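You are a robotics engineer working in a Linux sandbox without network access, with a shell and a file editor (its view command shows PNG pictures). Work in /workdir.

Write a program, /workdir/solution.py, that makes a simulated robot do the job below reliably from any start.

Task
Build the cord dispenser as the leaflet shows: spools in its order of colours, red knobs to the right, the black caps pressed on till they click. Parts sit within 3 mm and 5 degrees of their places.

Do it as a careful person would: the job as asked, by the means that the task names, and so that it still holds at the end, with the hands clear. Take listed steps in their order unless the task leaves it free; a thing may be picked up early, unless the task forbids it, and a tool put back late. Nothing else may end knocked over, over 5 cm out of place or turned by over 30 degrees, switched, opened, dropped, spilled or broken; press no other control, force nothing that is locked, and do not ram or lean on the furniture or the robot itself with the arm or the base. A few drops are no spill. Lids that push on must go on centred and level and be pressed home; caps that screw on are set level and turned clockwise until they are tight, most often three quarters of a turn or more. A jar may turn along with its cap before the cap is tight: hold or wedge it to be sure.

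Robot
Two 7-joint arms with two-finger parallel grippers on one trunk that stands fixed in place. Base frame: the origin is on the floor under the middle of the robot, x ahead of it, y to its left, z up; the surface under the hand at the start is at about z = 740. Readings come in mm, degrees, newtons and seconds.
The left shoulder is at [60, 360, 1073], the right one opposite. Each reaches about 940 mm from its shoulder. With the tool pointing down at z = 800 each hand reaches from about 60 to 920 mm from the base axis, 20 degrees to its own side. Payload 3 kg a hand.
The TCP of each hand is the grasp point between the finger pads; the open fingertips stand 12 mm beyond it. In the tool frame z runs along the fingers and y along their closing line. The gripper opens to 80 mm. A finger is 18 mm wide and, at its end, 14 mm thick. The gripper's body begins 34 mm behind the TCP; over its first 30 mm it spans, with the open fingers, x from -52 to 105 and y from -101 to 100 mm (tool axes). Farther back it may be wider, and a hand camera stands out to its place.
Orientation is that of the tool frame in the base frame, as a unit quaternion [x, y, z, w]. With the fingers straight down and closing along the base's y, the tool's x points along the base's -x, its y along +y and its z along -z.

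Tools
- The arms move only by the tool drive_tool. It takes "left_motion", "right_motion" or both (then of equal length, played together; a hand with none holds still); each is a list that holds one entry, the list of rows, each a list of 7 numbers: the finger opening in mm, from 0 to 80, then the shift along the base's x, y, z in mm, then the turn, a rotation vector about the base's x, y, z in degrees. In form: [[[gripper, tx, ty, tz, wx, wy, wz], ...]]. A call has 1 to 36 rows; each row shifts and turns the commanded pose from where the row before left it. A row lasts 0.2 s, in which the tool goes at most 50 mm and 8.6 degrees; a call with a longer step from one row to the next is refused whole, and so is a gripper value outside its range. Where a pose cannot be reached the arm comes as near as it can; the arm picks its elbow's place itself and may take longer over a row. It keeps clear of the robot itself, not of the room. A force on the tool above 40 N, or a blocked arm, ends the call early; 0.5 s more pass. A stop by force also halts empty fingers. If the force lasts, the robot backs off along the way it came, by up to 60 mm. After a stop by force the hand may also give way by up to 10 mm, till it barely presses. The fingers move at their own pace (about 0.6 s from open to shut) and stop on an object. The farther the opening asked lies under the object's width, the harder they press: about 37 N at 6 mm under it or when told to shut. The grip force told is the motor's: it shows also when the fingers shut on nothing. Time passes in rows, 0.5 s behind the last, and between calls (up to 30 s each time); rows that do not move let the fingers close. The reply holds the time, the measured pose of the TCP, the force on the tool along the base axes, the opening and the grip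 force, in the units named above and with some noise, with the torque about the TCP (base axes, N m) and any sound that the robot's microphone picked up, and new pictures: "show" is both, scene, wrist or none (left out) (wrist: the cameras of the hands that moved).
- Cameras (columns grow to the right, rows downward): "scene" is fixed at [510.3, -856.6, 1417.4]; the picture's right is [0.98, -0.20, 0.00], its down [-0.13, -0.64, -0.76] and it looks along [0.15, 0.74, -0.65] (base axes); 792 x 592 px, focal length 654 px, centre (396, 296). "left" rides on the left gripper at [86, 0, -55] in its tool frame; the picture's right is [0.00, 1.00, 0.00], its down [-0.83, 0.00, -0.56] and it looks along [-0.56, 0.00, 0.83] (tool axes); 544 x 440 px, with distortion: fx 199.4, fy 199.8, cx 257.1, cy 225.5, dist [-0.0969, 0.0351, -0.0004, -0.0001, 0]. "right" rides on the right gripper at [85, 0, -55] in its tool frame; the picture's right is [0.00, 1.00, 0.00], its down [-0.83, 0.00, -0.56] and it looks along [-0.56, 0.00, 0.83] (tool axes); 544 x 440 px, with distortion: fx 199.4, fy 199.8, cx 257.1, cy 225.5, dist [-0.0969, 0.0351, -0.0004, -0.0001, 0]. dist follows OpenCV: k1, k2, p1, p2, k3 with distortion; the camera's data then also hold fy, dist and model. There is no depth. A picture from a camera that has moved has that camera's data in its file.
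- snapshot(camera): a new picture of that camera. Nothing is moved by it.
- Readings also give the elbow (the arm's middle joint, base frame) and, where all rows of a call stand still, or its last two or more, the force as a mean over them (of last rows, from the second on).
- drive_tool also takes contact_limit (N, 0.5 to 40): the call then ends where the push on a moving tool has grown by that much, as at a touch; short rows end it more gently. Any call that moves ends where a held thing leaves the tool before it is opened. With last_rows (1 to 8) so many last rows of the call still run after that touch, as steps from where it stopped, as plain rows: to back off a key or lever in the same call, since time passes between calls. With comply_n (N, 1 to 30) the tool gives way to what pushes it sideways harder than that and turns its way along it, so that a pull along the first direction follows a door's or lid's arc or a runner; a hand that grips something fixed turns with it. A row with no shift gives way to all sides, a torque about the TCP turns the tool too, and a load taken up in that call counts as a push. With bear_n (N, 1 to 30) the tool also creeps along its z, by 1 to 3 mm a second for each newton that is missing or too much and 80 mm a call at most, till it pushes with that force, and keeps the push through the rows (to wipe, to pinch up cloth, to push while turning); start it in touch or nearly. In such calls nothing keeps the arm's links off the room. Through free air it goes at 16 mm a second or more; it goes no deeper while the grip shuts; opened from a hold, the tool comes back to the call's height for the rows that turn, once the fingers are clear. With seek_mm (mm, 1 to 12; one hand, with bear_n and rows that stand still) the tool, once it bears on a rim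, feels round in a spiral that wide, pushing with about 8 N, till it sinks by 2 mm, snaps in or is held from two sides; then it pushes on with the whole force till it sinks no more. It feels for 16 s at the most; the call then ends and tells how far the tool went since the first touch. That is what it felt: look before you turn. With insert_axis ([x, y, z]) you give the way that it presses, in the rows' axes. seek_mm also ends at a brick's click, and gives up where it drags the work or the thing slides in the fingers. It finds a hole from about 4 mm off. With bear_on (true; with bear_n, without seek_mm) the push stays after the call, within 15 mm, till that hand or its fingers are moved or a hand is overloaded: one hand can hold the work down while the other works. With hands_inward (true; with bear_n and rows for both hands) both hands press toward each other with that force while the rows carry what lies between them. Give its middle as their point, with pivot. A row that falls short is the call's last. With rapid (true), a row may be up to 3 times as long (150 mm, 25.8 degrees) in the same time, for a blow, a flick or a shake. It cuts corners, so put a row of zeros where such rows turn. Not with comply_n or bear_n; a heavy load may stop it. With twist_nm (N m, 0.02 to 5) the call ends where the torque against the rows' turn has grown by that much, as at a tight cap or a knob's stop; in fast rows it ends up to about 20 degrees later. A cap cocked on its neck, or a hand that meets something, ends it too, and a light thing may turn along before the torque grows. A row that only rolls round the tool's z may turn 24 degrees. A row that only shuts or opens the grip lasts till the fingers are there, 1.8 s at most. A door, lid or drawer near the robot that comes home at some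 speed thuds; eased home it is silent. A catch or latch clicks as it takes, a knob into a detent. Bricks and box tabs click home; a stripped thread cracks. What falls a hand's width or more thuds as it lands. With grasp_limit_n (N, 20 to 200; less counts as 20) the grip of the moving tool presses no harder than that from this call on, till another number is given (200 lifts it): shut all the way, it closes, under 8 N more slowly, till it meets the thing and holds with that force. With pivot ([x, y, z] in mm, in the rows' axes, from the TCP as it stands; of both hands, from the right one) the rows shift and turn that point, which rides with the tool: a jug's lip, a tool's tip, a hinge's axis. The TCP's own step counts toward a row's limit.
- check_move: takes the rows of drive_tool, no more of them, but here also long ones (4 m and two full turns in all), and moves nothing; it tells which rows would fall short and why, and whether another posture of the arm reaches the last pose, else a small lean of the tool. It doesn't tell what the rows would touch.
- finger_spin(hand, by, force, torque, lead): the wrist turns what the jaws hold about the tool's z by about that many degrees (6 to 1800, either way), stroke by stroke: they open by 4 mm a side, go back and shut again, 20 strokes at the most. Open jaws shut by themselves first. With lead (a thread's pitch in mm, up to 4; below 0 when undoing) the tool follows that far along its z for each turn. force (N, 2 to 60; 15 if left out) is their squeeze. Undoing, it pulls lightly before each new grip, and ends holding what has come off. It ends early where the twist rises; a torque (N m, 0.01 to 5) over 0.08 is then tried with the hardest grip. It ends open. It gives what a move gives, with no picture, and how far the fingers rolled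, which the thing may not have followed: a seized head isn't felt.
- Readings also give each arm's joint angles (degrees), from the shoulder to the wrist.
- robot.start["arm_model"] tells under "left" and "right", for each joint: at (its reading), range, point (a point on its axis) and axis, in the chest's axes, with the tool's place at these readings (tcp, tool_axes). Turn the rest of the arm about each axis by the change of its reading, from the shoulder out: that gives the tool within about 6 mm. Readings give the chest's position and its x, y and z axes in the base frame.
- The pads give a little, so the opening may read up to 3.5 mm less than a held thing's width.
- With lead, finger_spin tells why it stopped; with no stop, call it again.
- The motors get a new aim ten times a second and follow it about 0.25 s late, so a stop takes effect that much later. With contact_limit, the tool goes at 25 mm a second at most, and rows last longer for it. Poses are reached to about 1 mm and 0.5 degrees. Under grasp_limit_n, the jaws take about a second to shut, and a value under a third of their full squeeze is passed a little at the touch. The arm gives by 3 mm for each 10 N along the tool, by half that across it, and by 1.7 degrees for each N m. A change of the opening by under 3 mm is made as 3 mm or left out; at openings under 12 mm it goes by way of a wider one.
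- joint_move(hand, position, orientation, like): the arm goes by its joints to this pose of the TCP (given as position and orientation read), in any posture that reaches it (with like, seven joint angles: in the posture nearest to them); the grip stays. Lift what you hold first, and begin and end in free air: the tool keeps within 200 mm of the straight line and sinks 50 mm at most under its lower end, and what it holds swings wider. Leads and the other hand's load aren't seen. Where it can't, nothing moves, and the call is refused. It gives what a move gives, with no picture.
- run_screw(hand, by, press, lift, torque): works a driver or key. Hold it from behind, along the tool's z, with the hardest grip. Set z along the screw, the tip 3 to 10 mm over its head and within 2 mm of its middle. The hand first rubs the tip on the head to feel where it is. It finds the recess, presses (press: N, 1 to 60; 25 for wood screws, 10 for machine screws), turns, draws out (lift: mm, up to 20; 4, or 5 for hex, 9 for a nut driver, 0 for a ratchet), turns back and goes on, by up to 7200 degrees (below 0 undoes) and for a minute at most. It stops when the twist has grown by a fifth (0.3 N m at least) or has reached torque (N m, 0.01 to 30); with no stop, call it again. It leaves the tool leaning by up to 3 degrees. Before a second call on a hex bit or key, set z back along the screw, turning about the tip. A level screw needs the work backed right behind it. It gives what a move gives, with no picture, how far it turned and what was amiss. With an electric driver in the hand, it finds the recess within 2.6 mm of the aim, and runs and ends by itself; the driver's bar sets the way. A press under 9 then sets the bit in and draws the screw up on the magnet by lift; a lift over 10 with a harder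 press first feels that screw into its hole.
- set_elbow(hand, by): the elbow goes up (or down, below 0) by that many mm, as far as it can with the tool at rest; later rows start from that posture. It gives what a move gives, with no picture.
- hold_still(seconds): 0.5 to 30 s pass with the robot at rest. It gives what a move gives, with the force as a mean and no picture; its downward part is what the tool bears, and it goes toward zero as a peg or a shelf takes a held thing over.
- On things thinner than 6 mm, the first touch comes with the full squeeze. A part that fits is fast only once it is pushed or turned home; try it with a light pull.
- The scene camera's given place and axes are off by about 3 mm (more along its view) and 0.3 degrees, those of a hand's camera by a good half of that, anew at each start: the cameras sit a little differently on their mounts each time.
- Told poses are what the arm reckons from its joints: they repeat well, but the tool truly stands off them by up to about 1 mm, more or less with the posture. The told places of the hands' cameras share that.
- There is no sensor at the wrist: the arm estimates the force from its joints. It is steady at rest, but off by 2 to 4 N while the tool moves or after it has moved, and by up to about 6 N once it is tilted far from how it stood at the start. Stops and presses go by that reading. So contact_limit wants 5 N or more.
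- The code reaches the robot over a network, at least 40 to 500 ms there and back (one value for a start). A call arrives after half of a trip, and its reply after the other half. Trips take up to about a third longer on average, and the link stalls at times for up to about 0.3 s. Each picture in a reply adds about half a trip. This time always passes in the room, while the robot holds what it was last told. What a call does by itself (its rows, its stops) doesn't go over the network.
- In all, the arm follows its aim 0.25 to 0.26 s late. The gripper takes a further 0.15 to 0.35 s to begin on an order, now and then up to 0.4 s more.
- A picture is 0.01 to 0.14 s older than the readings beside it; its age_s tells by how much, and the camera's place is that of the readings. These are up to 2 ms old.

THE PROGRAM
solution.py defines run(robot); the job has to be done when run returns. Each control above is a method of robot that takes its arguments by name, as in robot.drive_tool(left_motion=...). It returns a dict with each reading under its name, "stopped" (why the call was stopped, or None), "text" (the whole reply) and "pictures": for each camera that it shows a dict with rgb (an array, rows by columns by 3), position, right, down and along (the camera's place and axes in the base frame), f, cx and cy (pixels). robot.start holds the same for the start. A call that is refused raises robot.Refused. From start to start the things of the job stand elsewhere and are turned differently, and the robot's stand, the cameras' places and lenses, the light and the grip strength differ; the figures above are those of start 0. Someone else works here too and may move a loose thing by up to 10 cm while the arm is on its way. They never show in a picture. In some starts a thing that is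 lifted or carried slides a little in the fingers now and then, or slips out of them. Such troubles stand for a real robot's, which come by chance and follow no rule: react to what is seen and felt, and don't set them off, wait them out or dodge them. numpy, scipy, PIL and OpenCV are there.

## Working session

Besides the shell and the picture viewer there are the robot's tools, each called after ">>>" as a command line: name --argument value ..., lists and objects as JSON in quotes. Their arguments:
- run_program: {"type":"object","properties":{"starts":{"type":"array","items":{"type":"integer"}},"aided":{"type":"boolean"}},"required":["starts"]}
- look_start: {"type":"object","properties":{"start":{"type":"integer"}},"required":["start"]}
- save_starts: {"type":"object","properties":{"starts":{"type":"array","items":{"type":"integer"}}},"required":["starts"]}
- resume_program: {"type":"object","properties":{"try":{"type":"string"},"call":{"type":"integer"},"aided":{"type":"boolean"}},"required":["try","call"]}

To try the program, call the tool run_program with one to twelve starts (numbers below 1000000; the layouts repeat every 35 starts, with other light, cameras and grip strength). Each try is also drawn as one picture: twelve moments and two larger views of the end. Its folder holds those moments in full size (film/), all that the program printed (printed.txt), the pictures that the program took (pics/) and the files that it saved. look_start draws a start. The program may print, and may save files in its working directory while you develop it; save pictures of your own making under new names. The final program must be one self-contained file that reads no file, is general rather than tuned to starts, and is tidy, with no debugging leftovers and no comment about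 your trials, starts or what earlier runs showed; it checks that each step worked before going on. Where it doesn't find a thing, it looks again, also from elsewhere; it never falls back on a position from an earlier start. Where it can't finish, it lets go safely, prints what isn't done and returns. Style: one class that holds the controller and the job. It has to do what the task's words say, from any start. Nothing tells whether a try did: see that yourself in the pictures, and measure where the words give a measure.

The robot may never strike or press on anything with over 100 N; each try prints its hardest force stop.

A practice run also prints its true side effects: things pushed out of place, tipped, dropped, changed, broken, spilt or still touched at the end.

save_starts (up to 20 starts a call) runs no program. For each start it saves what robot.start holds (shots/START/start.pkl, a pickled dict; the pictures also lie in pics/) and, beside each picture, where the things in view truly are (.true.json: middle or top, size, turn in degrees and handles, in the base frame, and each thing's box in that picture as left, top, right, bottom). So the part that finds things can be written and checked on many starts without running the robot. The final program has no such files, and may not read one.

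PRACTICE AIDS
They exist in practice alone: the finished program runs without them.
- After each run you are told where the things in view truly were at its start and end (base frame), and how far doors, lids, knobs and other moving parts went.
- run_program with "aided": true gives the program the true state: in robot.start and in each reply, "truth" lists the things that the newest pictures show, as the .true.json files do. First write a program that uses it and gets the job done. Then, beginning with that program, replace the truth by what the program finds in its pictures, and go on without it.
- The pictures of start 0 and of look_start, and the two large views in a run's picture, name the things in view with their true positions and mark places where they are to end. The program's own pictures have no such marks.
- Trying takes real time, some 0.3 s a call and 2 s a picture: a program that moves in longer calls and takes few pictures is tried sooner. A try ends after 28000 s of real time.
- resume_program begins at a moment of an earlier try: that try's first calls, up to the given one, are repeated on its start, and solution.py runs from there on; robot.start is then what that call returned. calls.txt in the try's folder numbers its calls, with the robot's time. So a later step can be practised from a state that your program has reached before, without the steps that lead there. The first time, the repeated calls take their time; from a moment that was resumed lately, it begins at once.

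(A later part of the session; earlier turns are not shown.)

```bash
                self.move_plinth(pose_at(numbers[:3], numbers[3]))
                self.check_spools(mounted(views[-1], self.mount[hand]))
                return [mounted(view, self.mount[hand]) for view in views]
            self.seek_plinth([mounted(views[-1], self.mount[hand])])
        raise Setback("the plinth is not to be found")

    def plinth_stays(self, view):
        slots = [np.sign(cheek.seat[0]) for cheek in self.cheeks if cheek.local is None]
        pose, score = fit([self.screened(view)], lambda pose, view: plinth_outline(pose, view, slots), self.plinth, [3, 3, 0, 2, 0, 0],
                          widths=(5, 3, 2))
        return score > 0.55 and distance(pose, self.plinth) < 1.8 and abs(pose[3] - self.plinth[3]) < 1.2

    def check_spools(self, view):
        for spool in self.spools.values():
            if spool.local is not None and not any(rod.local is not None and rod.seat[1] == spool.seat[1] for rod in self.rods):
                pose, score = best_of(fit([self.screened(view, spool)], spool_outline, compose(spool.pose, pose_at(along * X)),
                                          [4, 2, 1, 3, 1, 0], lambda view: tinted(view, spool.colour)) for along in (0, -5, 5))
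                local = relative(self.plinth, pose)
                if score > 0.4 and np.abs(local - spool.seat)[1:3].max() < 4:
                    spool.pose, spool.local = pose, local
                else:
                    spool.local, spool.lost = None, True

    def seated(self, spool):
        return spool.local is not None and abs(spool.local[0] - spool.seat[0]) < 2.0 and abs(wrap(spool.local[3], 180)) < 4

    def cheek_stands(self, cheek, views):
        pose, score = fit([self.screened(view, cheek) for view in views], cheek_outline, cheek.goal, [1.5, 1.5, 3, 1, 3, 0],
                          widths=(5, 3, 2))
        error = relative(cheek.goal, pose)
        if score > 0.4 and np.abs(error[:5]).max() < 2.2:
            return True
        cheek.local, cheek.lost, cheek.pose = None, score < 0.4, pose
        return False

    def threaded(self, rod):
        return on_line(rod, rod.pose[:3])

    def strain(self, site):
        """By how much the arms would have to overreach if the plinth stood here."""
        return max(stretch("left", compose(site, pose_at((SPOOL_PITCH, ROW_Y, 20)))) - REACH + 8,
                   stretch("right", compose(site, pose_at((-SLOT_X, 0, 25), 90, 8))) - REACH + 8, 0)

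    def plinth_site(self):
        """The nearest place, square to the table's edge, at which the plinth is best reached and to which it can be slid."""
        sites = [pose_at((*point_on(self.table, (x, y, 0))[:2], PLINTH_TOP), self.table[3] - 90)
                 for x in np.arange(PLINTH_HALF[1] + 14, 280, 6) for y in np.arange(-300, 150, 6)]
        others = self.obstacles(on_table_only=True)
        for site in sorted(sites, key=lambda site: self.strain(site) + 0.03 * distance(site, self.plinth)):
            if not any(overlap(boxes_at(self.plinth + (site - self.plinth) * share, PLINTH_SHAPE, margin), others)
                       for share, margin in ((1, 13), (0.75, 5), (0.5, 3), (0.25, 0))):
                return site
        return self.plinth

    def sightings(self, part, views):
        """The poses at which these views suggest the part, the likeliest first."""
        if part.kind is CHEEK:
            found = [(compose(self.rod_board, pose_at((x, 55, 33), 90)), 0) for x in (-40, 40)]
        else:
            found = [(pose_at(place), abs(np.log(width / part.kind.blob)) + 0.15 * np.linalg.norm(unit(view.eye - place)[:2]))
                     for view in views for place, width in find_blobs(view, part.colour, TABLE + 24)
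                     if 0.6 < width / part.kind.blob < 1.35 and 0 < point_in(self.table, place)[0] < 400]
        known = [mate.pose for mate in self.parts if mate is not part and not mate.lost and mate.colour == part.colour]
        last = self.spool_board if part.pose is None and part.kind in (SPOOL, CAP) else part.pose
        poses = []
        for pose, _ in sorted(found, key=lambda item: item[1] + (0 if last is None else distance(item[0], last) / 600)):
            if all(distance(pose, taken) > 24 for taken in known + poses):
                poses.append(pose)
        return poses

    def place_roughly(self, part, views):
        for guess in self.sightings(part, views)[:4]:
            pose, score = guess, 1.0
            if part.kind is not CHEEK:
                view = min(views, key=lambda view: distance(view.eye, guess) + 999 * ~in_sight(view, guess[:3]))
                pose, score = part.kind.measure([view], part, guess)
            if score > 0.3:
                part.pose, part.lost = pose, False
                return

    def locate(self, part):
        """Measures the part from close by: where it was last seen, else wherever a survey suggests it."""
        for attempt in range(4):
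            guesses = self.sightings(part, self.survey(attempt - 1))[:3] if attempt else [part.pose] * (part.pose is not None)
            for guess in guesses:
                pose = self.examine(part, guess)
                if pose is not None:
                    moved = not attempt and not part.lost and distance(pose, part.pose) > 15
                    part.pose, part.lost = pose, False
                    if not moved:
                        return
                    break
            else:
                part.local, part.lost = None, True
        raise Setback(f"{part.name} is not to be found")

    def examine(self, part, guess):
        usual = "left" if part.kind in (SPOOL, CAP) else "right"
        hand = min(HANDS, key=lambda hand: max(stretch(hand, pose_at(guess[:3])), REACH + 40) + 30 * (hand != usual))
        gap = 170 if part.kind in (CHEEK, ROD) else 140
        for _ in range(3):
            view = self.look_at(hand, guess[:3], bearing(hand, guess), gap)
            place = guess[:3] if part.kind is CHEEK else self.unclaimed_blob(view, part, guess)
            if place is None:
                return None
            near, guess = distance(place, guess) < 25, pose_at(place, *guess[3:])
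            if near:
                break
        views = [view, self.look_at(hand, guess[:3], bearing(hand, guess) + 70 * SIDES[hand], gap)]
        pose, score = part.kind.measure([self.screened(view, part) for view in views], part, guess)
        if score < 0.42 or not TABLE < pose[2] < TABLE + 90:
            return None
        if part.kind is CAP:
            pose = self.facing_bore(hand, pose)
        return pose

    def unclaimed_blob(self, view, part, guess):
        known = [mate.pose for mate in self.parts if mate is not part and not mate.lost and mate.colour == part.colour]
        places = [place for place, width in find_blobs(view, part.colour, guess[2])
                  if 0.6 < width / part.kind.blob < 1.35 and distance(place, guess) < 160 and point_in(self.table, place)[0] > 0
                  and all(distance(place, pose) > 18 for pose in known)]
        return min(places, key=lambda place: distance(place, guess), default=None)

    def facing_bore(self, hand, cap):
        """The cap's pose with its x toward the bore, found by a look at one of its ends."""
        heading = min((cap[3], cap[3] + 180), key=lambda heading: abs(wrist_turn(hand, pose_at(cap[:3], heading))))
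        view = self.look_at(hand, cap[:3], heading, 140, 8)
        end = np.sign(point_in(cap, view.eye)[0])
        return cap if (hollowness(view, cap, end) > 0.27) == (end > 0) else compose(cap, pose_at((0, 0, 0), 180))

    # ------------------------------------------------------ gripping, carrying

    def obstacles(self, without=None, on_table_only=False):
        """The boxes of all that is known to stand about; on_table_only leaves out the table, the plinth and what is on it."""
        boxes = [boxes_at(pose_at((0, 0, TABLE - 100)), [((0, 0, 0), (1, 1, 1) if on_table_only else (2000, 2000, 100))])]
        for board, half in ((self.spool_board, SPOOL_BOARD_HALF), (self.rod_board, ROD_BOARD_HALF)):
            if board is not None:
                boxes.append(boxes_at(board, [((0, 0, -4), (*half, 4))]))
        if self.leaflet is not None:
            boxes.append(boxes_at(self.leaflet, [((30, 0, 150), (30, 185, 150))]))
        if self.plinth is not None and not on_table_only:
            boxes.append(boxes_at(self.plinth, PLINTH_SHAPE))
        boxes += [boxes_at(part.pose, part.kind.shape) for part in self.standing(without)
                  if part.local is None or not on_table_only]
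        return np.vstack(boxes)

    def standing(self, without=None):
        return [part for part in self.parts if not part.lost and part is not without and not (self.load and self.load.part is part)]

    def screened(self, view, without=None):
        """The view, told which parts may hide something from it."""
        poses = [(part.pose, part.kind) for part in self.standing(without)]
        if self.load:
            poses.append((compose(self.measured(self.load.hand), self.load.held), self.load.part.kind))
        view.blocks = [(compose(pose, pose_at(middle)), np.add(half, -1.5 if kind is SPOOL else 0.5))
                       for pose, kind in poses for middle, half in kind.shape if distance(pose, view.eye) < 350]
        return view

    def best_hold(self, hand, part, poses, grip, width, near=None):
        """The cost and the hand's pose, at the first of these poses of the part, of the best hold that is free at them all."""
        turns = part.kind.turns
        frames = axes_of(*poses[0][3:]) @ turns @ axes_of(*grip[3:])
        turns = turns[(np.abs(frames[:, 2, 1]) < 0.15) & (frames[:, 2, 2] > 0.5)]
        options = []
        for turn in turns:
            holds = [pose_from(pose[:3] + axes @ grip[:3], axes @ axes_of(*grip[3:]))
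                     for pose in poses for axes in [axes_of(*pose[3:]) @ turn]]
            if all(stretch(hand, hold) < REACH and abs(wrist_turn(hand, hold)) < 150 for hold in holds):
                hold = holds[0]
                cost = abs(hold[4]) / 2 + abs(hold[5]) + abs(wrist_turn(hand, hold)) / 25
                cost += 30 * sum(distance(hold, bad) < 8 and angle_between(hold, bad) < 15 for bad in part.bad_grasps)
                options.append((cost if near is None else angle_between(hold, near), holds))
        if options and near is not None:
            return min(options, key=lambda option: option[0])[0], min(options, key=lambda option: option[0])[1][0]
        obstacles, shape = self.obstacles(part), hand_shape(width + FINGER_ROOM)
        for cost, holds in sorted(options, key=lambda option: option[0]):
            if not any(overlap(boxes_at(hold, shape), obstacles) for hold in holds):
                return cost, holds[0]
        return None

    def plan(self, part, start, goals, hands):
        """The best hand and grasp to take the part from start to all the goals, if there is one."""
        plans = []
        for (rank, hand), grasp in product(enumerate(hands), part.kind.grasps):
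            here = self.best_hold(hand, part, [start], grasp.pose, grasp.width)
            there = here and (self.best_hold(hand, part, goals, grasp.pose, grasp.width) if goals else here)
            if there:
                plans.append(SimpleNamespace(cost=here[0] + there[0] + grasp.penalty + 20 * rank, hand=hand, grasp=grasp,
                                             start=start, pose=here[1]))
        return min(plans, key=lambda plan: plan.cost, default=None)

    def resting_places(self, part):
        """Free poses in which the part can be left to be gripped anew: empty cradles, then the table."""
        obstacles = self.obstacles(part)[1:]
        if part.kind is SPOOL:
            cradles = [compose(self.spool_board, cradle) for cradle in self.cradles]
            yield from sorted((cradle for cradle in cradles if all(distance(cradle, mate.pose) > 35 for mate in self.standing())),
                              key=lambda cradle: distance(cradle, part.pose))
        places = [point_on(self.table, (x, y, 0)) for x in range(70, 330, 35) for y in range(-560, 240, 35)]
        count = 0
        for place in sorted(places, key=lambda place: distance(place, part.pose) + distance(place, part.goal)):
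            for (height, pitch, roll), heading in product(part.kind.rests, (0, 90, 180, -90)):
                pose = pose_at(place + height * Z, heading, pitch, roll)
                if count < 60 and not overlap(boxes_at(pose, part.kind.shape, 22), obstacles):
                    count += 1
                    yield pose

    def fetch(self, part, hands, seats, located=False):
        """Picks the part up so that it can go to these poses on the plinth, setting it down on the way if need be."""
        for _ in range(3):
            if not located:
                self.locate(part)
            goals, located = [compose(self.plinth, seat) for seat in seats], False
            plan = self.plan(part, part.pose, goals, hands)
            if plan:
                self.pick(part, plan)
                return plan.hand
            for rest in self.resting_places(part):
                plan = self.plan(part, rest, goals, hands) and self.plan(part, part.pose, [rest], sorted(HANDS, key=lambda hand: stretch(hand, pose_at(part.pose[:3]))))
                if plan:
                    self.pick(part, plan)
                    self.set_down(rest)
                    break
            else:
                break
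        raise Setback(f"no way to grip {part.name}")

    def close_on(self, part, plan, together=False):
        """Lowers the open fingers round the part and shuts them."""
        hand, width = plan.hand, plan.grasp.width
        rise = heights(boxes_at(plan.start, part.kind.shape))[1] + 18 - plan.pose[2]
        above = shifted(plan.pose, rise * way_out(plan.pose))
        self.travel(hand, above, together=together, opening=width + FINGER_ROOM + 6 * (part.kind is CHEEK))
        self.settle(hand, above)
        if self.move(hand, plan.pose, feel=11, rest=2) and part.kind is not SPOOL:
            self.settle(hand, plan.pose)
        if distance(self.measured(hand), plan.pose) > 3.5 or not -3.5 < self.grip(hand, 0) - width < 2.5:
            part.bad_grasps.append(plan.pose)
            self.open_and_leave(hand, width)
            raise Setback(f"the fingers did not get hold of {part.name}")

    def take(self, part, plan):
        """Notes how the part sits between the shut fingers, and how that looks."""
        hand = plan.hand
        held = compose(relative(self.measured(hand), plan.pose) * [1, 0, 1, 0, 1, 0], inverse(plan.grasp.pose))
        seeming, score = measure_slide(self.look(hand), part, held)
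        self.load = SimpleNamespace(hand=hand, part=part, width=plan.grasp.width, origin=plan.start, gripped=held, held=held,
                                    seeming=seeming if score > 0.4 and np.abs(seeming).max() < 4 else np.zeros(6))
        part.local = None

    def pick(self, part, plan):
        self.close_on(part, plan)
        self.take(part, plan)
        self.drive_on(plan.hand, 24 * Z, speed=8)

    def note_slide(self, view):
        """Allows for it if the held part has slid in the fingers."""
        load = self.load
        seeming, score = measure_slide(view, load.part, load.gripped)
        slid = compose((seeming - load.seeming) * [1, 0, 1, 0, 1, 0], load.gripped)
        ends = [middle + np.multiply(half, end) for middle, half in load.part.kind.shape for end in (X, -X)]
        if score > 0.4 and np.abs(point_on(slid, ends) - point_on(load.gripped, ends)).max() > 2:
            load.held = slid

    def holding_at(self, pose, near=None):
        """The hand's pose at which the held part has this pose: the best one, or the one most like near."""
        load = self.load
        found = self.best_hold(load.hand, load.part, [pose], inverse(load.held), load.width, near)
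        found = found or self.best_hold(load.hand, load.part, [pose], inverse(load.held), load.width, self.aim[load.hand])
        if not found:
            raise Setback(f"{load.part.name} cannot be taken there")
        return found[1]

    def arrive(self, hand, where):
        """Takes the hand to where() near the plinth, and sees whether the plinth and the held part are still as they were."""
        self.see_plinth(hand) if self.load and self.load.hand == hand else None
        self.travel(hand, where())
        view = self.look(hand)
        if not self.plinth_stays(view):
            self.see_plinth(hand, again=True)
            self.travel(hand, where())
            view = self.look(hand)
        if self.load and self.load.hand == hand:
            self.note_slide(view)

    def set_down(self, pose):
        hand, kind = self.load.hand, self.load.part.kind
        self.travel(hand, shifted(self.holding_at(pose), 30 * Z))
        self.note_slide(self.look(hand))
        target = self.holding_at(pose)
        if kind is CHEEK and pose[2] > TABLE + 35 and abs(axes_of(*pose[3:])[2, 2]) > 0.9:
            self.ease_in(hand, target)
        else:
            self.settle(hand, shifted(target, 15 * Z), speed=8)
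            self.move(hand, target, feel=8, rest=2)
        self.let_go(pose)

    def let_go(self, pose, local=None):
        load, self.load = self.load, None
        load.part.pose, load.part.local, load.part.lost = pose, local, False
        self.open_and_leave(load.hand, load.width)

    def open_and_leave(self, hand, width):
        self.grip(hand, width + FINGER_ROOM)
        self.drive_on(hand, 42 * way_out(self.aim[hand]), speed=10)

    def lose(self):
        """The held part is gone; it is to be sought under the hand."""
        load, self.load = self.load, None
        load.part.pose, load.part.lost = compose(self.measured(load.hand), load.held), True
        if load.part.kind is not ROD or not self.threaded(load.part):
            load.part.pose[2] = TABLE + 22

    # ---------------------------------------------------------------- looking

    def find_mount(self, hand):
        """A first measure of how the hand's camera sits, from its own finger pads."""
        picture = self.reading["pictures"][hand]
        self.gains[hand] = white_balance(picture)
        view = make_view(picture, self.reading[hand + "_position"], self.reading[hand + "_grip_width"], np.zeros(6))
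        self.mount[hand] = best_of(fit([view], lambda mount, view: pad_outline(mounted(view, mount)), [0.8 * a, b, 0.6 * a, 0, 0, 0],
                                       [4, 4, 4, 0.1, 0.1, 0.2], widths=(5, 3, 2, 2)) for a, b in product((-3, 0, 3), repeat=2))[0]

    def look(self, hand):
        self.drive({hand: self.rows(hand, [], 1, 1, 3)}, show="wrist")
        return make_view(self.reading["pictures"][hand], self.reading[hand + "_position"], self.reading[hand + "_grip_width"],
                         self.mount[hand], self.gains[hand])

    def look_at(self, hand, target, heading, gap, pitch=0.0):
        axes = axes_of(heading, pitch) @ DOWN
        pose = self.within_reach(hand, pose_at(target - axes @ (CAMERA_PLACE + gap * CAMERA_AXES[:, 2]), heading, pitch))
        while pose[2] < 1000 and not self.free(hand, [pose], 80):
            pose = shifted(pose, 8 * Z)
        self.travel(hand, pose, wide=True)
        return self.look(hand)

    def within_reach(self, hand, pose):
        while stretch(hand, pose) > REACH - 6:
            pose = shifted(pose, 5 * unit(SHOULDERS[hand] - pose[:3]) * [1, 1, 0])
        return pose

    # ----------------------------------------------------------------- moving

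    def measured(self, hand):
        axes = Rotation.from_quat(self.reading[hand + "_orientation"]).as_matrix() @ DOWN
        return pose_from(self.reading[hand + "_position"], axes, self.aim[hand][3])

    def rows(self, hand, poses, speed, spin, rest):
        """Rows that lead the hand through these poses, each with the pose at which it leaves the hand."""
        rows, last = [], self.aim[hand]
        for pose in poses:
            start, pose = last, np.r_[pose[:3], pose[3] + 360 * round((last[3] + self.turn_to(hand, last, pose) - pose[3]) / 360), pose[4:]]
            count = int(max(distance(start, pose) / speed, 1.1 * np.linalg.norm(pose[3:] - start[3:]) / spin)) + 1
            for k in range(1, count + 1):
                step = start + (pose - start) * k / count
                turn = Rotation.from_matrix(axes_of(*step[3:]) @ axes_of(*last[3:]).T).as_rotvec()
                rows.append(([self.opening[hand], *(step - last)[:3], *np.degrees(turn)], step))
                last = step
        return rows + [([self.opening[hand], 0, 0, 0, 0, 0, 0], last)] * rest

    @staticmethod
    def turn_to(hand, start, pose):
        """The change of heading from start to pose that keeps the wrist within its range."""
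        return bearing(hand, pose) - bearing(hand, start) + wrist_turn(hand, pose) - wrist_turn(hand, start)

    def drive(self, rows, **options):
        """Plays each hand's rows, and tells whether they were stopped."""
        try:
            self.reading = self.robot.drive_tool(
                **{hand + "_motion": [[[float(value) for value in row] for row, _ in own]] for hand, own in rows.items()}, **options)
        except self.robot.Refused as refusal:
            raise Setback(str(refusal))
        for hand, own in rows.items():
            self.aim[hand] = own[-1][1]
            if self.reading["stopped"]:
                self.aim[hand] = self.measured(hand)
        if self.load and (self.reading[self.load.hand + "_grip_width"] < self.load.width - 5
                          or "left the tool" in (self.reading["stopped"] or "")):
            name = self.load.part.name
            self.lose()
            raise Setback(f"{name} slipped out of the fingers")
        return bool(self.reading["stopped"])

    def move(self, hand, *poses, speed=40, spin=7.5, rest=0, feel=None):
        """Leads the hand through these poses. With feel, it goes slowly and gives False where it meets that many newtons."""
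        rows = self.rows(hand, poses, 4 if feel else speed, spin, rest)
        for first in range(0, len(rows), 36):
            if self.drive({hand: rows[first:first + 36]}, **({"contact_limit": feel} if feel else {})):
                if feel:
                    return False
                raise Setback(f"the {hand} hand was stopped: {self.reading['stopped']}")
        return True

    def drive_on(self, hand, shift, **options):
        return self.move(hand, shifted(self.aim[hand], shift), **options)

    def settle(self, hand, pose, **options):
        """Brings the hand to this pose as nearly as its joints allow."""
        self.move(hand, pose, rest=2, **options)
        for _ in range(4):
            error = pose - self.measured(hand)
            error[3] = wrap(error[3])
            if np.abs(error[:3]).max() < 0.45 and np.abs(error[3:]).max() < 0.3:
                break
            self.move(hand, self.aim[hand] + 0.7 * error, speed=8, rest=2)
        self.aim[hand] = self.measured(hand)
        if distance(self.aim[hand], pose) > 3:
            raise Setback(f"the {hand} hand does not reach its place")
        self.aim[hand] = self.aim[hand] + 0.5 * np.r_[(pose - self.aim[hand])[:3], 0, 0, 0]

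    def grip(self, hand, opening):
        self.opening[hand] = opening
        self.move(hand, rest=5)
        return self.reading[hand + "_grip_width"]

    def free(self, hand, poses, opening):
        """Whether the hand, and what it holds, keeps well clear of everything at these poses."""
        obstacles = np.vstack([self.obstacles(), boxes_at(pose_at((0, 0, TABLE)), [((0, 0, 0), (2000, 2000, 38))])])
        for pose in poses:
            boxes = boxes_at(pose, hand_shape(opening), 7)
            if self.load and self.load.hand == hand:
                boxes = np.vstack([boxes, boxes_at(compose(pose, self.load.held), self.load.part.kind.shape, 7)])
            if overlap(boxes, obstacles):
                return False
        return True

    def travel(self, hand, pose, together=False, wide=False, opening=None):
        """Goes up as far as needed, across and down to this pose. Unless the hands work together, the other makes way."""
        start, pose = self.aim[hand], pose.copy()
        pose[3] = start[3] + self.turn_to(hand, start, pose)
        count = int(distance(start, pose) / 14 + abs(pose[3] - start[3]) / 8) + 2
        path = start + (pose - start) * np.linspace(0, 1, count)[:, None]
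        mate = self.aim[other(hand)]
        if not together and ((np.linalg.norm(path[:, :2] - mate[:2], axis=1) < 270) | (SIDES[hand] * (path[:, 1] - mate[1]) > -150)).any():
            self.park(other(hand))
        loaded = self.load and self.load.hand == hand
        later = self.opening[hand] if loaded else 80.0 if wide else self.opening[hand] if opening is None else opening
        level = min(start[2], pose[2])
        while True:
            path[:, 2] = np.linspace(max(start[2], level), max(pose[2], level), count)
            if level > 1000 or self.free(hand, path, max(later, self.opening[hand])):
                break
            level += 8
        if path[0, 2] > start[2] + 1:
            self.move(hand, path[0], speed=20)
        self.opening[hand] = later
        self.move(hand, path[-1], speed=28 if loaded else 40, spin=6 if loaded else 7.5)
        if path[-1, 2] > pose[2]:
            self.move(hand, pose, speed=10)

    def park(self, hand):
        if distance(self.aim[hand], PARKING[hand]) > 5:
            self.drive_on(hand, max(880 - self.aim[hand][2], 0) * Z, speed=20)
            self.travel(hand, PARKING[hand], together=True, wide=True)


def run(robot):
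    Assembler(robot).build()
E
python3 - <<'E'
s=open('/workdir/dev/see.py').read()
s=s.replace('from itertools import','from contextlib import suppress\nfrom itertools import')
s=s.replace('''def measure_rod(views, part, guess):
    centre = blob_centre(views, part, guess[:3])
    if centre is None:
        return guess, 0.0
''','''def on_line(rod, knob):
    """Whether a rod with its knob here has its tip in its holes."""
    if rod.goal is None:
        return False
    x, y, z = point_in(rod.goal, knob)
    return -166 < x < 8 and abs(y) < 4 - x / 25 and -4 + x / 16 < z < 4


def measure_rod(views, part, guess):
    centre = blob_centre(views, part, guess[:3])
    if centre is None:
        return guess, 0.0
    if on_line(part, centre):
        return measure_knob(views, pose_at(centre, part.goal[3]))
''')
open('/workdir/dev/see.py','w').write(s)
E
cat > dev/harness.py <<'E'
"""Dev only: traces the job, logs views and truth, prints a verdict."""
import pickle,traceback,functools,time
import job
from job import *
np.set_printoptions(precision=1,suppress=True,linewidth=250)
NAMES=dict(cherry='red',canary='yellow',iris='purple',fern='green',cobalt='blue',tangerine='orange')
def short(a):
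    if isinstance(a,SimpleNamespace):
        if hasattr(a,'name'): return a.name[4:]
        if hasattr(a,'cost'): return f'plan({a.hand} {a.grasp.pose} at {a.pose} cost {a.cost:.0f})'
        if hasattr(a,'rgb'): return f'v{getattr(a,"n","")}'
        return '..'
    if isinstance(a,(list,tuple)): return '['+' '.join(map(short,a))+']'
    if callable(a): return getattr(a,'__name__','f')
    if isinstance(a,(float,np.floating)): return f'{a:.2f}'
    return str(a)
TRACED='find_parts read_order set_cheek ease_in bring_plinth set_spool set_rod thread centre_rod set_cap slip_on press_home survey see_plinth plinth_stays cheek_stands locate examine facing_bore fetch close_on note_slide set_down let_go lose recover hold_plinth put_finger'.split()
class Traced(Assembler):
    def __init__(s,robot):
        s.f=open('trace.txt','w'); s.depth=0; s.log=[]; s.calls=0; s.truth={}; s.events=[]; s.last=None
        s.note(robot.start)
        for name in ('measure_slide',):
            setattr(job,name,s.wrapf(name,getattr(job,name)))
        for k in (SPOOL,CAP,ROD,CHEEK): k.measure=s.wrapf('measure',k.measure)
        super().__init__(robot)
    def wrapf(s,name,f):
        def g(*a):
            r=f(*a); s.say(f'{name} {short(a[0])} -> {short(r)}'); return r
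        return g
    def say(s,t): s.f.write(f'{s.calls:4d} {getattr(s,"reading",{}).get("time_s",0):6.1f} '+' '*s.depth+t+'\n'); s.f.flush()
    def note(s,r):
        for n in set(t['name'] for t in r.get('truth') or []):
            new=[t for t in r['truth'] if t['name']==n]; old=s.truth.get(n,[])
            if len(new)==1 and len(old)==2: new.append(max(old,key=lambda t:np.linalg.norm(np.subtract(t['centre'],new[0]['centre']))))
            s.truth[n]=new
    def true_of(s,part,near):
        n={v:k+' cord spool' for k,v in NAMES.items()}[part.colour] if part.kind is SPOOL else 'rod cap' if part.kind is CAP else 'spool rod' if part.kind is ROD else 'dispenser cheek'
        c=point_on(near,(85,0,0)) if part.kind is ROD else near[:3]
        if n not in s.truth: return ''
        t=min(s.truth[n],key=lambda t:distance(np.array(t['centre']),c))
        return f'true-est {point_in(pose_at(c,*near[3:]),t["centre"])} yaw {t["yaw"]} tilt {t["tilt"]}'
    def drive(s,rows,**o):
        s.calls+=1
        try: return super().drive(rows,**o)
        finally:
            r=s.reading; s.note(r); heard=[l for l in r['text'].split('\n') if l.startswith('heard')]
            if r['stopped'] or heard or s.loud: s.say('  '+' '.join(f'{h} {s.measured(h)} F {r[h+"_force"]} w {r[h+"_grip_width"]}' for h in rows)+f' {(r["stopped"] or "")[:70]} {heard or ""}')
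    loud=False
    def span(s,left):
        r=super().span(left); s.say(f'span {r:.1f} F {s.reading["left_force"]} {s.reading["right_force"]}'); return r
    def look(s,hand):
        v=super().look(hand); r=s.reading; v.n=len(s.log)
        s.log.append(dict(tag=s.last,h=hand,pic=r['pictures'][hand],read={k:x for k,x in r.items() if k!='pictures'},mount=s.mount[hand].copy(),gains=s.gains[hand],call=s.calls,
            plinth=None if s.plinth is None else s.plinth.copy(),load=s.load and dict(name=s.load.part.name,held=s.load.held,gripped=s.load.gripped,seeming=s.load.seeming)))
        return v
    def after(s,name,a):
        if name=='see_plinth' and 'dispenser plinth' in s.truth:
            t=s.truth['dispenser plinth'][0]; return f' plinth {s.plinth[:4]} true-est {np.r_[t["centre"][:2],t["yaw"]]-s.plinth[[0,1,3]]} '+' '.join(f'{p.colour} {p.local[:4]}' for p in s.spools.values() if p.local is not None)
        if name=='locate': return f' {a[0].pose} '+s.true_of(a[0],a[0].pose)
        if name=='note_slide': return f' held-gripped {relative(s.load.gripped,s.load.held)} '+s.true_of(s.load.part,compose(s.measured(s.load.hand),s.load.held))
        if name=='close_on': return f' w {s.reading[a[1].hand+"_grip_width"]}'
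        return ''
    def verdict(s):
        if not s.truth: return 'no truth'
        for cam in ('scene','left','right'): s.note(s.robot.snapshot(camera=cam))
        t=s.truth['dispenser plinth'][0]; P=pose_at((*t['centre'][:2],768),t['yaw']); out=[]; worst=0
        def err(t,c,tilt):
            e=point_in(P,t['centre'])-c; return np.linalg.norm(e),e,max(abs(t['tilt']-tilt),abs(wrap(t['yaw']-P[3],90)))
        for n,c,tilt in [('dispenser cheek',(x,0,13.7),0) for x in (73.5,-73.5)]+[(k+' cord spool',(45.7*i,y,14.3),90) for k,i,y in [('fern',-1,28),('cobalt',0,28),('iris',1,28),('cherry',-1,-28),('tangerine',0,-28),('canary',1,-28)]]+[(n,(x,y,13.8),90) for n,x in (('spool rod',3.8),('rod cap',-89.2)) for y in (28,-28)]:
            d,e,a=min((err(t,c,tilt) for t in s.truth[n]),key=lambda r:r[0]); s.say(f'{n} {e} {a}'); worst=max(worst,d)
            if d>2.4 or a>3: out.append(f'{n} {e} {a:.0f}')
        return f'worst {worst:.1f} '+'; '.join(out)
def trace(name):
    f=getattr(Assembler,name)
    def g(s,*a,**k):
        if name=='see_plinth' and s.plinth_seen_by==a[0] and not k: return None
        s.say(name+' '+' '.join(map(short,a))); s.depth+=1; last,s.last=s.last,name
        try:
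            r=f(s,*a,**k); x=s.after(name,a)
            if x or r is not None: s.say('= '+('' if r is None else short(r))+x)
            return r
        except Setback as e:
            if not hasattr(e,'told'): e.told=1; s.say(f'SETBACK {e}'); s.events.append(f'{s.calls}:{str(e)[:60]}')
            raise
        finally: s.depth-=1; s.last=last
    setattr(Traced,name,g)
for n in TRACED: trace(n)
def run(robot,cls=Traced):
    s=cls(robot)
    try: s.build()
    except Exception: s.say(traceback.format_exc()); print('CRASH',traceback.format_exc()[-500:])
    try: v=s.verdict()
    except Exception as e: v=repr(e)
    s.say(f'VERDICT {v} | {s.events}'); print(v,s.events)
    pickle.dump(s.log,open('data.pkl','wb'))
E
cat > solution.py <<'E'
import sys
sys.path.insert(0,'/workdir/dev')
from harness import run
E
python3 - <<'E'
s=open('/workdir/dev/ld.py').read()
s=s.replace("mounts[h],gains[h])","mounts[h],e.get('gains',gains[h]))").replace('from see import *','from job import *')
open('/workdir/dev/ld.py','w').write(s)
E
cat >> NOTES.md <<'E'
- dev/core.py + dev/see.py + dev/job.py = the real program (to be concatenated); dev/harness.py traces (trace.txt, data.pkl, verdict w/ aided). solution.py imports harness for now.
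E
cd dev && python3 -c "import harness"; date
```

```text
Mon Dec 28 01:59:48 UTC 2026
```

>>> run_program --starts '[0]' --aided true

```text
start 0: the program ran to its end; ended at 20 s after 9 calls; force stops 0; side effects: none; picture: runs/019_start0/film.png
truly, at the start (base frame, mm): dispenser plinth middle [749.0, -135.0, 757.0], turned -86.0 degrees; dispenser cheek middle [783.0, -372.0, 781.0], turned -87.0 degrees; dispenser cheek middle [786.0, -452.0, 781.0], turned -87.0 degrees; cherry cord spool middle [767.0, 80.0, 765.0], turned 0.0 degrees; tangerine cord spool middle [705.0, 160.0, 765.0], turned 0.0 degrees; canary cord spool middle [829.0, 80.0, 765.0], turned 0.0 degrees; fern cord spool middle [705.0, 80.0, 765.0], turned 0.0 degrees; cobalt cord spool middle [829.0, 160.0, 765.0], turned 0.0 degrees; iris cord spool middle [767.0, 160.0, 765.0], turned 0.0 degrees; spool rod middle [634.0, -419.0, 767.0], turned -177.0 degrees; spool rod middle [689.0, -417.0, 767.0], turned -177.0 degrees; rod cap middle [644.0, 160.0, 761.0], turned 180.0 degrees; rod cap middle [644.0, 80.0, 761.0], turned 180.0 degrees; spool board middle [740.0, 120.0, 749.0], turned -90.0 degrees; rod board middle [730.0, -414.0, 753.0], turned -87.0 degrees; spool pack middle [622.0, 375.0, 759.0], turned -95.0 degrees
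truly, at the end (base frame, mm): dispenser plinth middle [749.0, -135.0, 757.0], turned -86.0 degrees; dispenser cheek middle [783.0, -372.0, 781.0], turned -87.0 degrees; dispenser cheek middle [786.0, -452.0, 781.0], turned -87.0 degrees; cherry cord spool middle [767.0, 80.0, 765.0], turned 0.0 degrees; tangerine cord spool middle [705.0, 160.0, 765.0], turned 0.0 degrees; canary cord spool middle [829.0, 80.0, 765.0], turned 0.0 degrees; fern cord spool middle [705.0, 80.0, 765.0], turned 0.0 degrees; cobalt cord spool middle [829.0, 160.0, 765.0], turned 0.0 degrees; iris cord spool middle [767.0, 160.0, 765.0], turned 0.0 degrees; spool rod middle [634.0, -419.0, 767.0], turned -177.0 degrees; spool rod middle [689.0, -417.0, 767.0], turned -177.0 degrees; rod cap middle [644.0, 160.0, 761.0], turned 180.0 degrees; rod cap middle [644.0, 80.0, 761.0], turned 180.0 degrees; spool board middle [740.0, 120.0, 749.0], turned -90.0 degrees; spool pack middle [710.0, 375.0, 759.0], turned -84.0 degrees; spool pack middle [622.0, 375.0, 759.0], turned -95.0 degrees
CRASH ~~~~^^^^^^^^^^^^^
  File "/workdir/dev/job.py", line 549, in place_roughly
    for guess in self.sightings(part, views)[:4]:
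                 ~~~~~~~~~~~~~~^^^^^^^^^^^^^
  File "/workdir/dev/job.py", line 541, in sightings
    last = self.spool_board if part.pose is None and part.kind in (SPOOL, CAP) else part.pose
                                                     ^^^^^^^^^^^^^^^^^^^^^^^^^
ValueError: The truth value of an array with more than one element is ambiguous. Use a.any() or a.all()

worst 339.3 dispenser cheek [165.3  17.4  -0.7] 1; dispenser cheek [312.3  17.4  -0.7] 1; fern cord spool [-171.8  -56.9  -17.3] 4; cobalt cord spool [-288.7   72.4  -17.3] 4; iris cord spool [-338.7   10.5  -17.3] 4; cherry cord spool [-167.5   61.   -17.3] 4; tangerine cord spool [-297.4    4.7  -17.3] 4; canary cord spool [-254.6  122.8  -17.3] 4; spool rod [ 273.3 -107.5  -14.8] 1; spool rod [273.3 -51.5 -14.8] 1; rod cap [-132.6 -117.7  -20.8] 4; rod cap [-132.6  -61.7  -20.8] 4 []
```

```bash
cd /workdir; ls; ls dev runs; wc -l dev/*.py; cat solution.py
```

```text
dev
pics
runs
shots
solution.py
start0
w
dev:
__pycache__
base.py
core.py
exp1.py
harness.py
job.py
ld.py
m1.py
m2.py
m3.py
m4.py
m5.py
m6.py
m7.py
m7b.py
mont.py
see.py
vis.py

runs:
003_start0
004_start0
004_start14
004_start15
005_start0
006_start0
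007_start0
007_start14
007_start15
007_start3
008_start17
008_start23
008_start5
009_start0
010_start0
011_start0
012_start0
013_start0
013_start14
014_start0
015_start0
016_start0
017_start0
018_start1
018_start10
018_start11
018_start12
018_start13
018_start15
018_start2
018_start4
018_start6
018_start7
018_start8
018_start9
019_start0
    52 dev/base.py
   359 dev/core.py
   202 dev/exp1.py
    95 dev/harness.py
   935 dev/job.py
    29 dev/ld.py
    37 dev/m1.py
    26 dev/m2.py
    38 dev/m3.py
    23 dev/m4.py
    52 dev/m5.py
    58 dev/m6.py
    29 dev/m7.py
    33 dev/m7b.py
    16 dev/mont.py
   297 dev/see.py
    92 dev/vis.py
  2373 total
import sys
sys.path.insert(0,'/workdir/dev')
from harness import run
```

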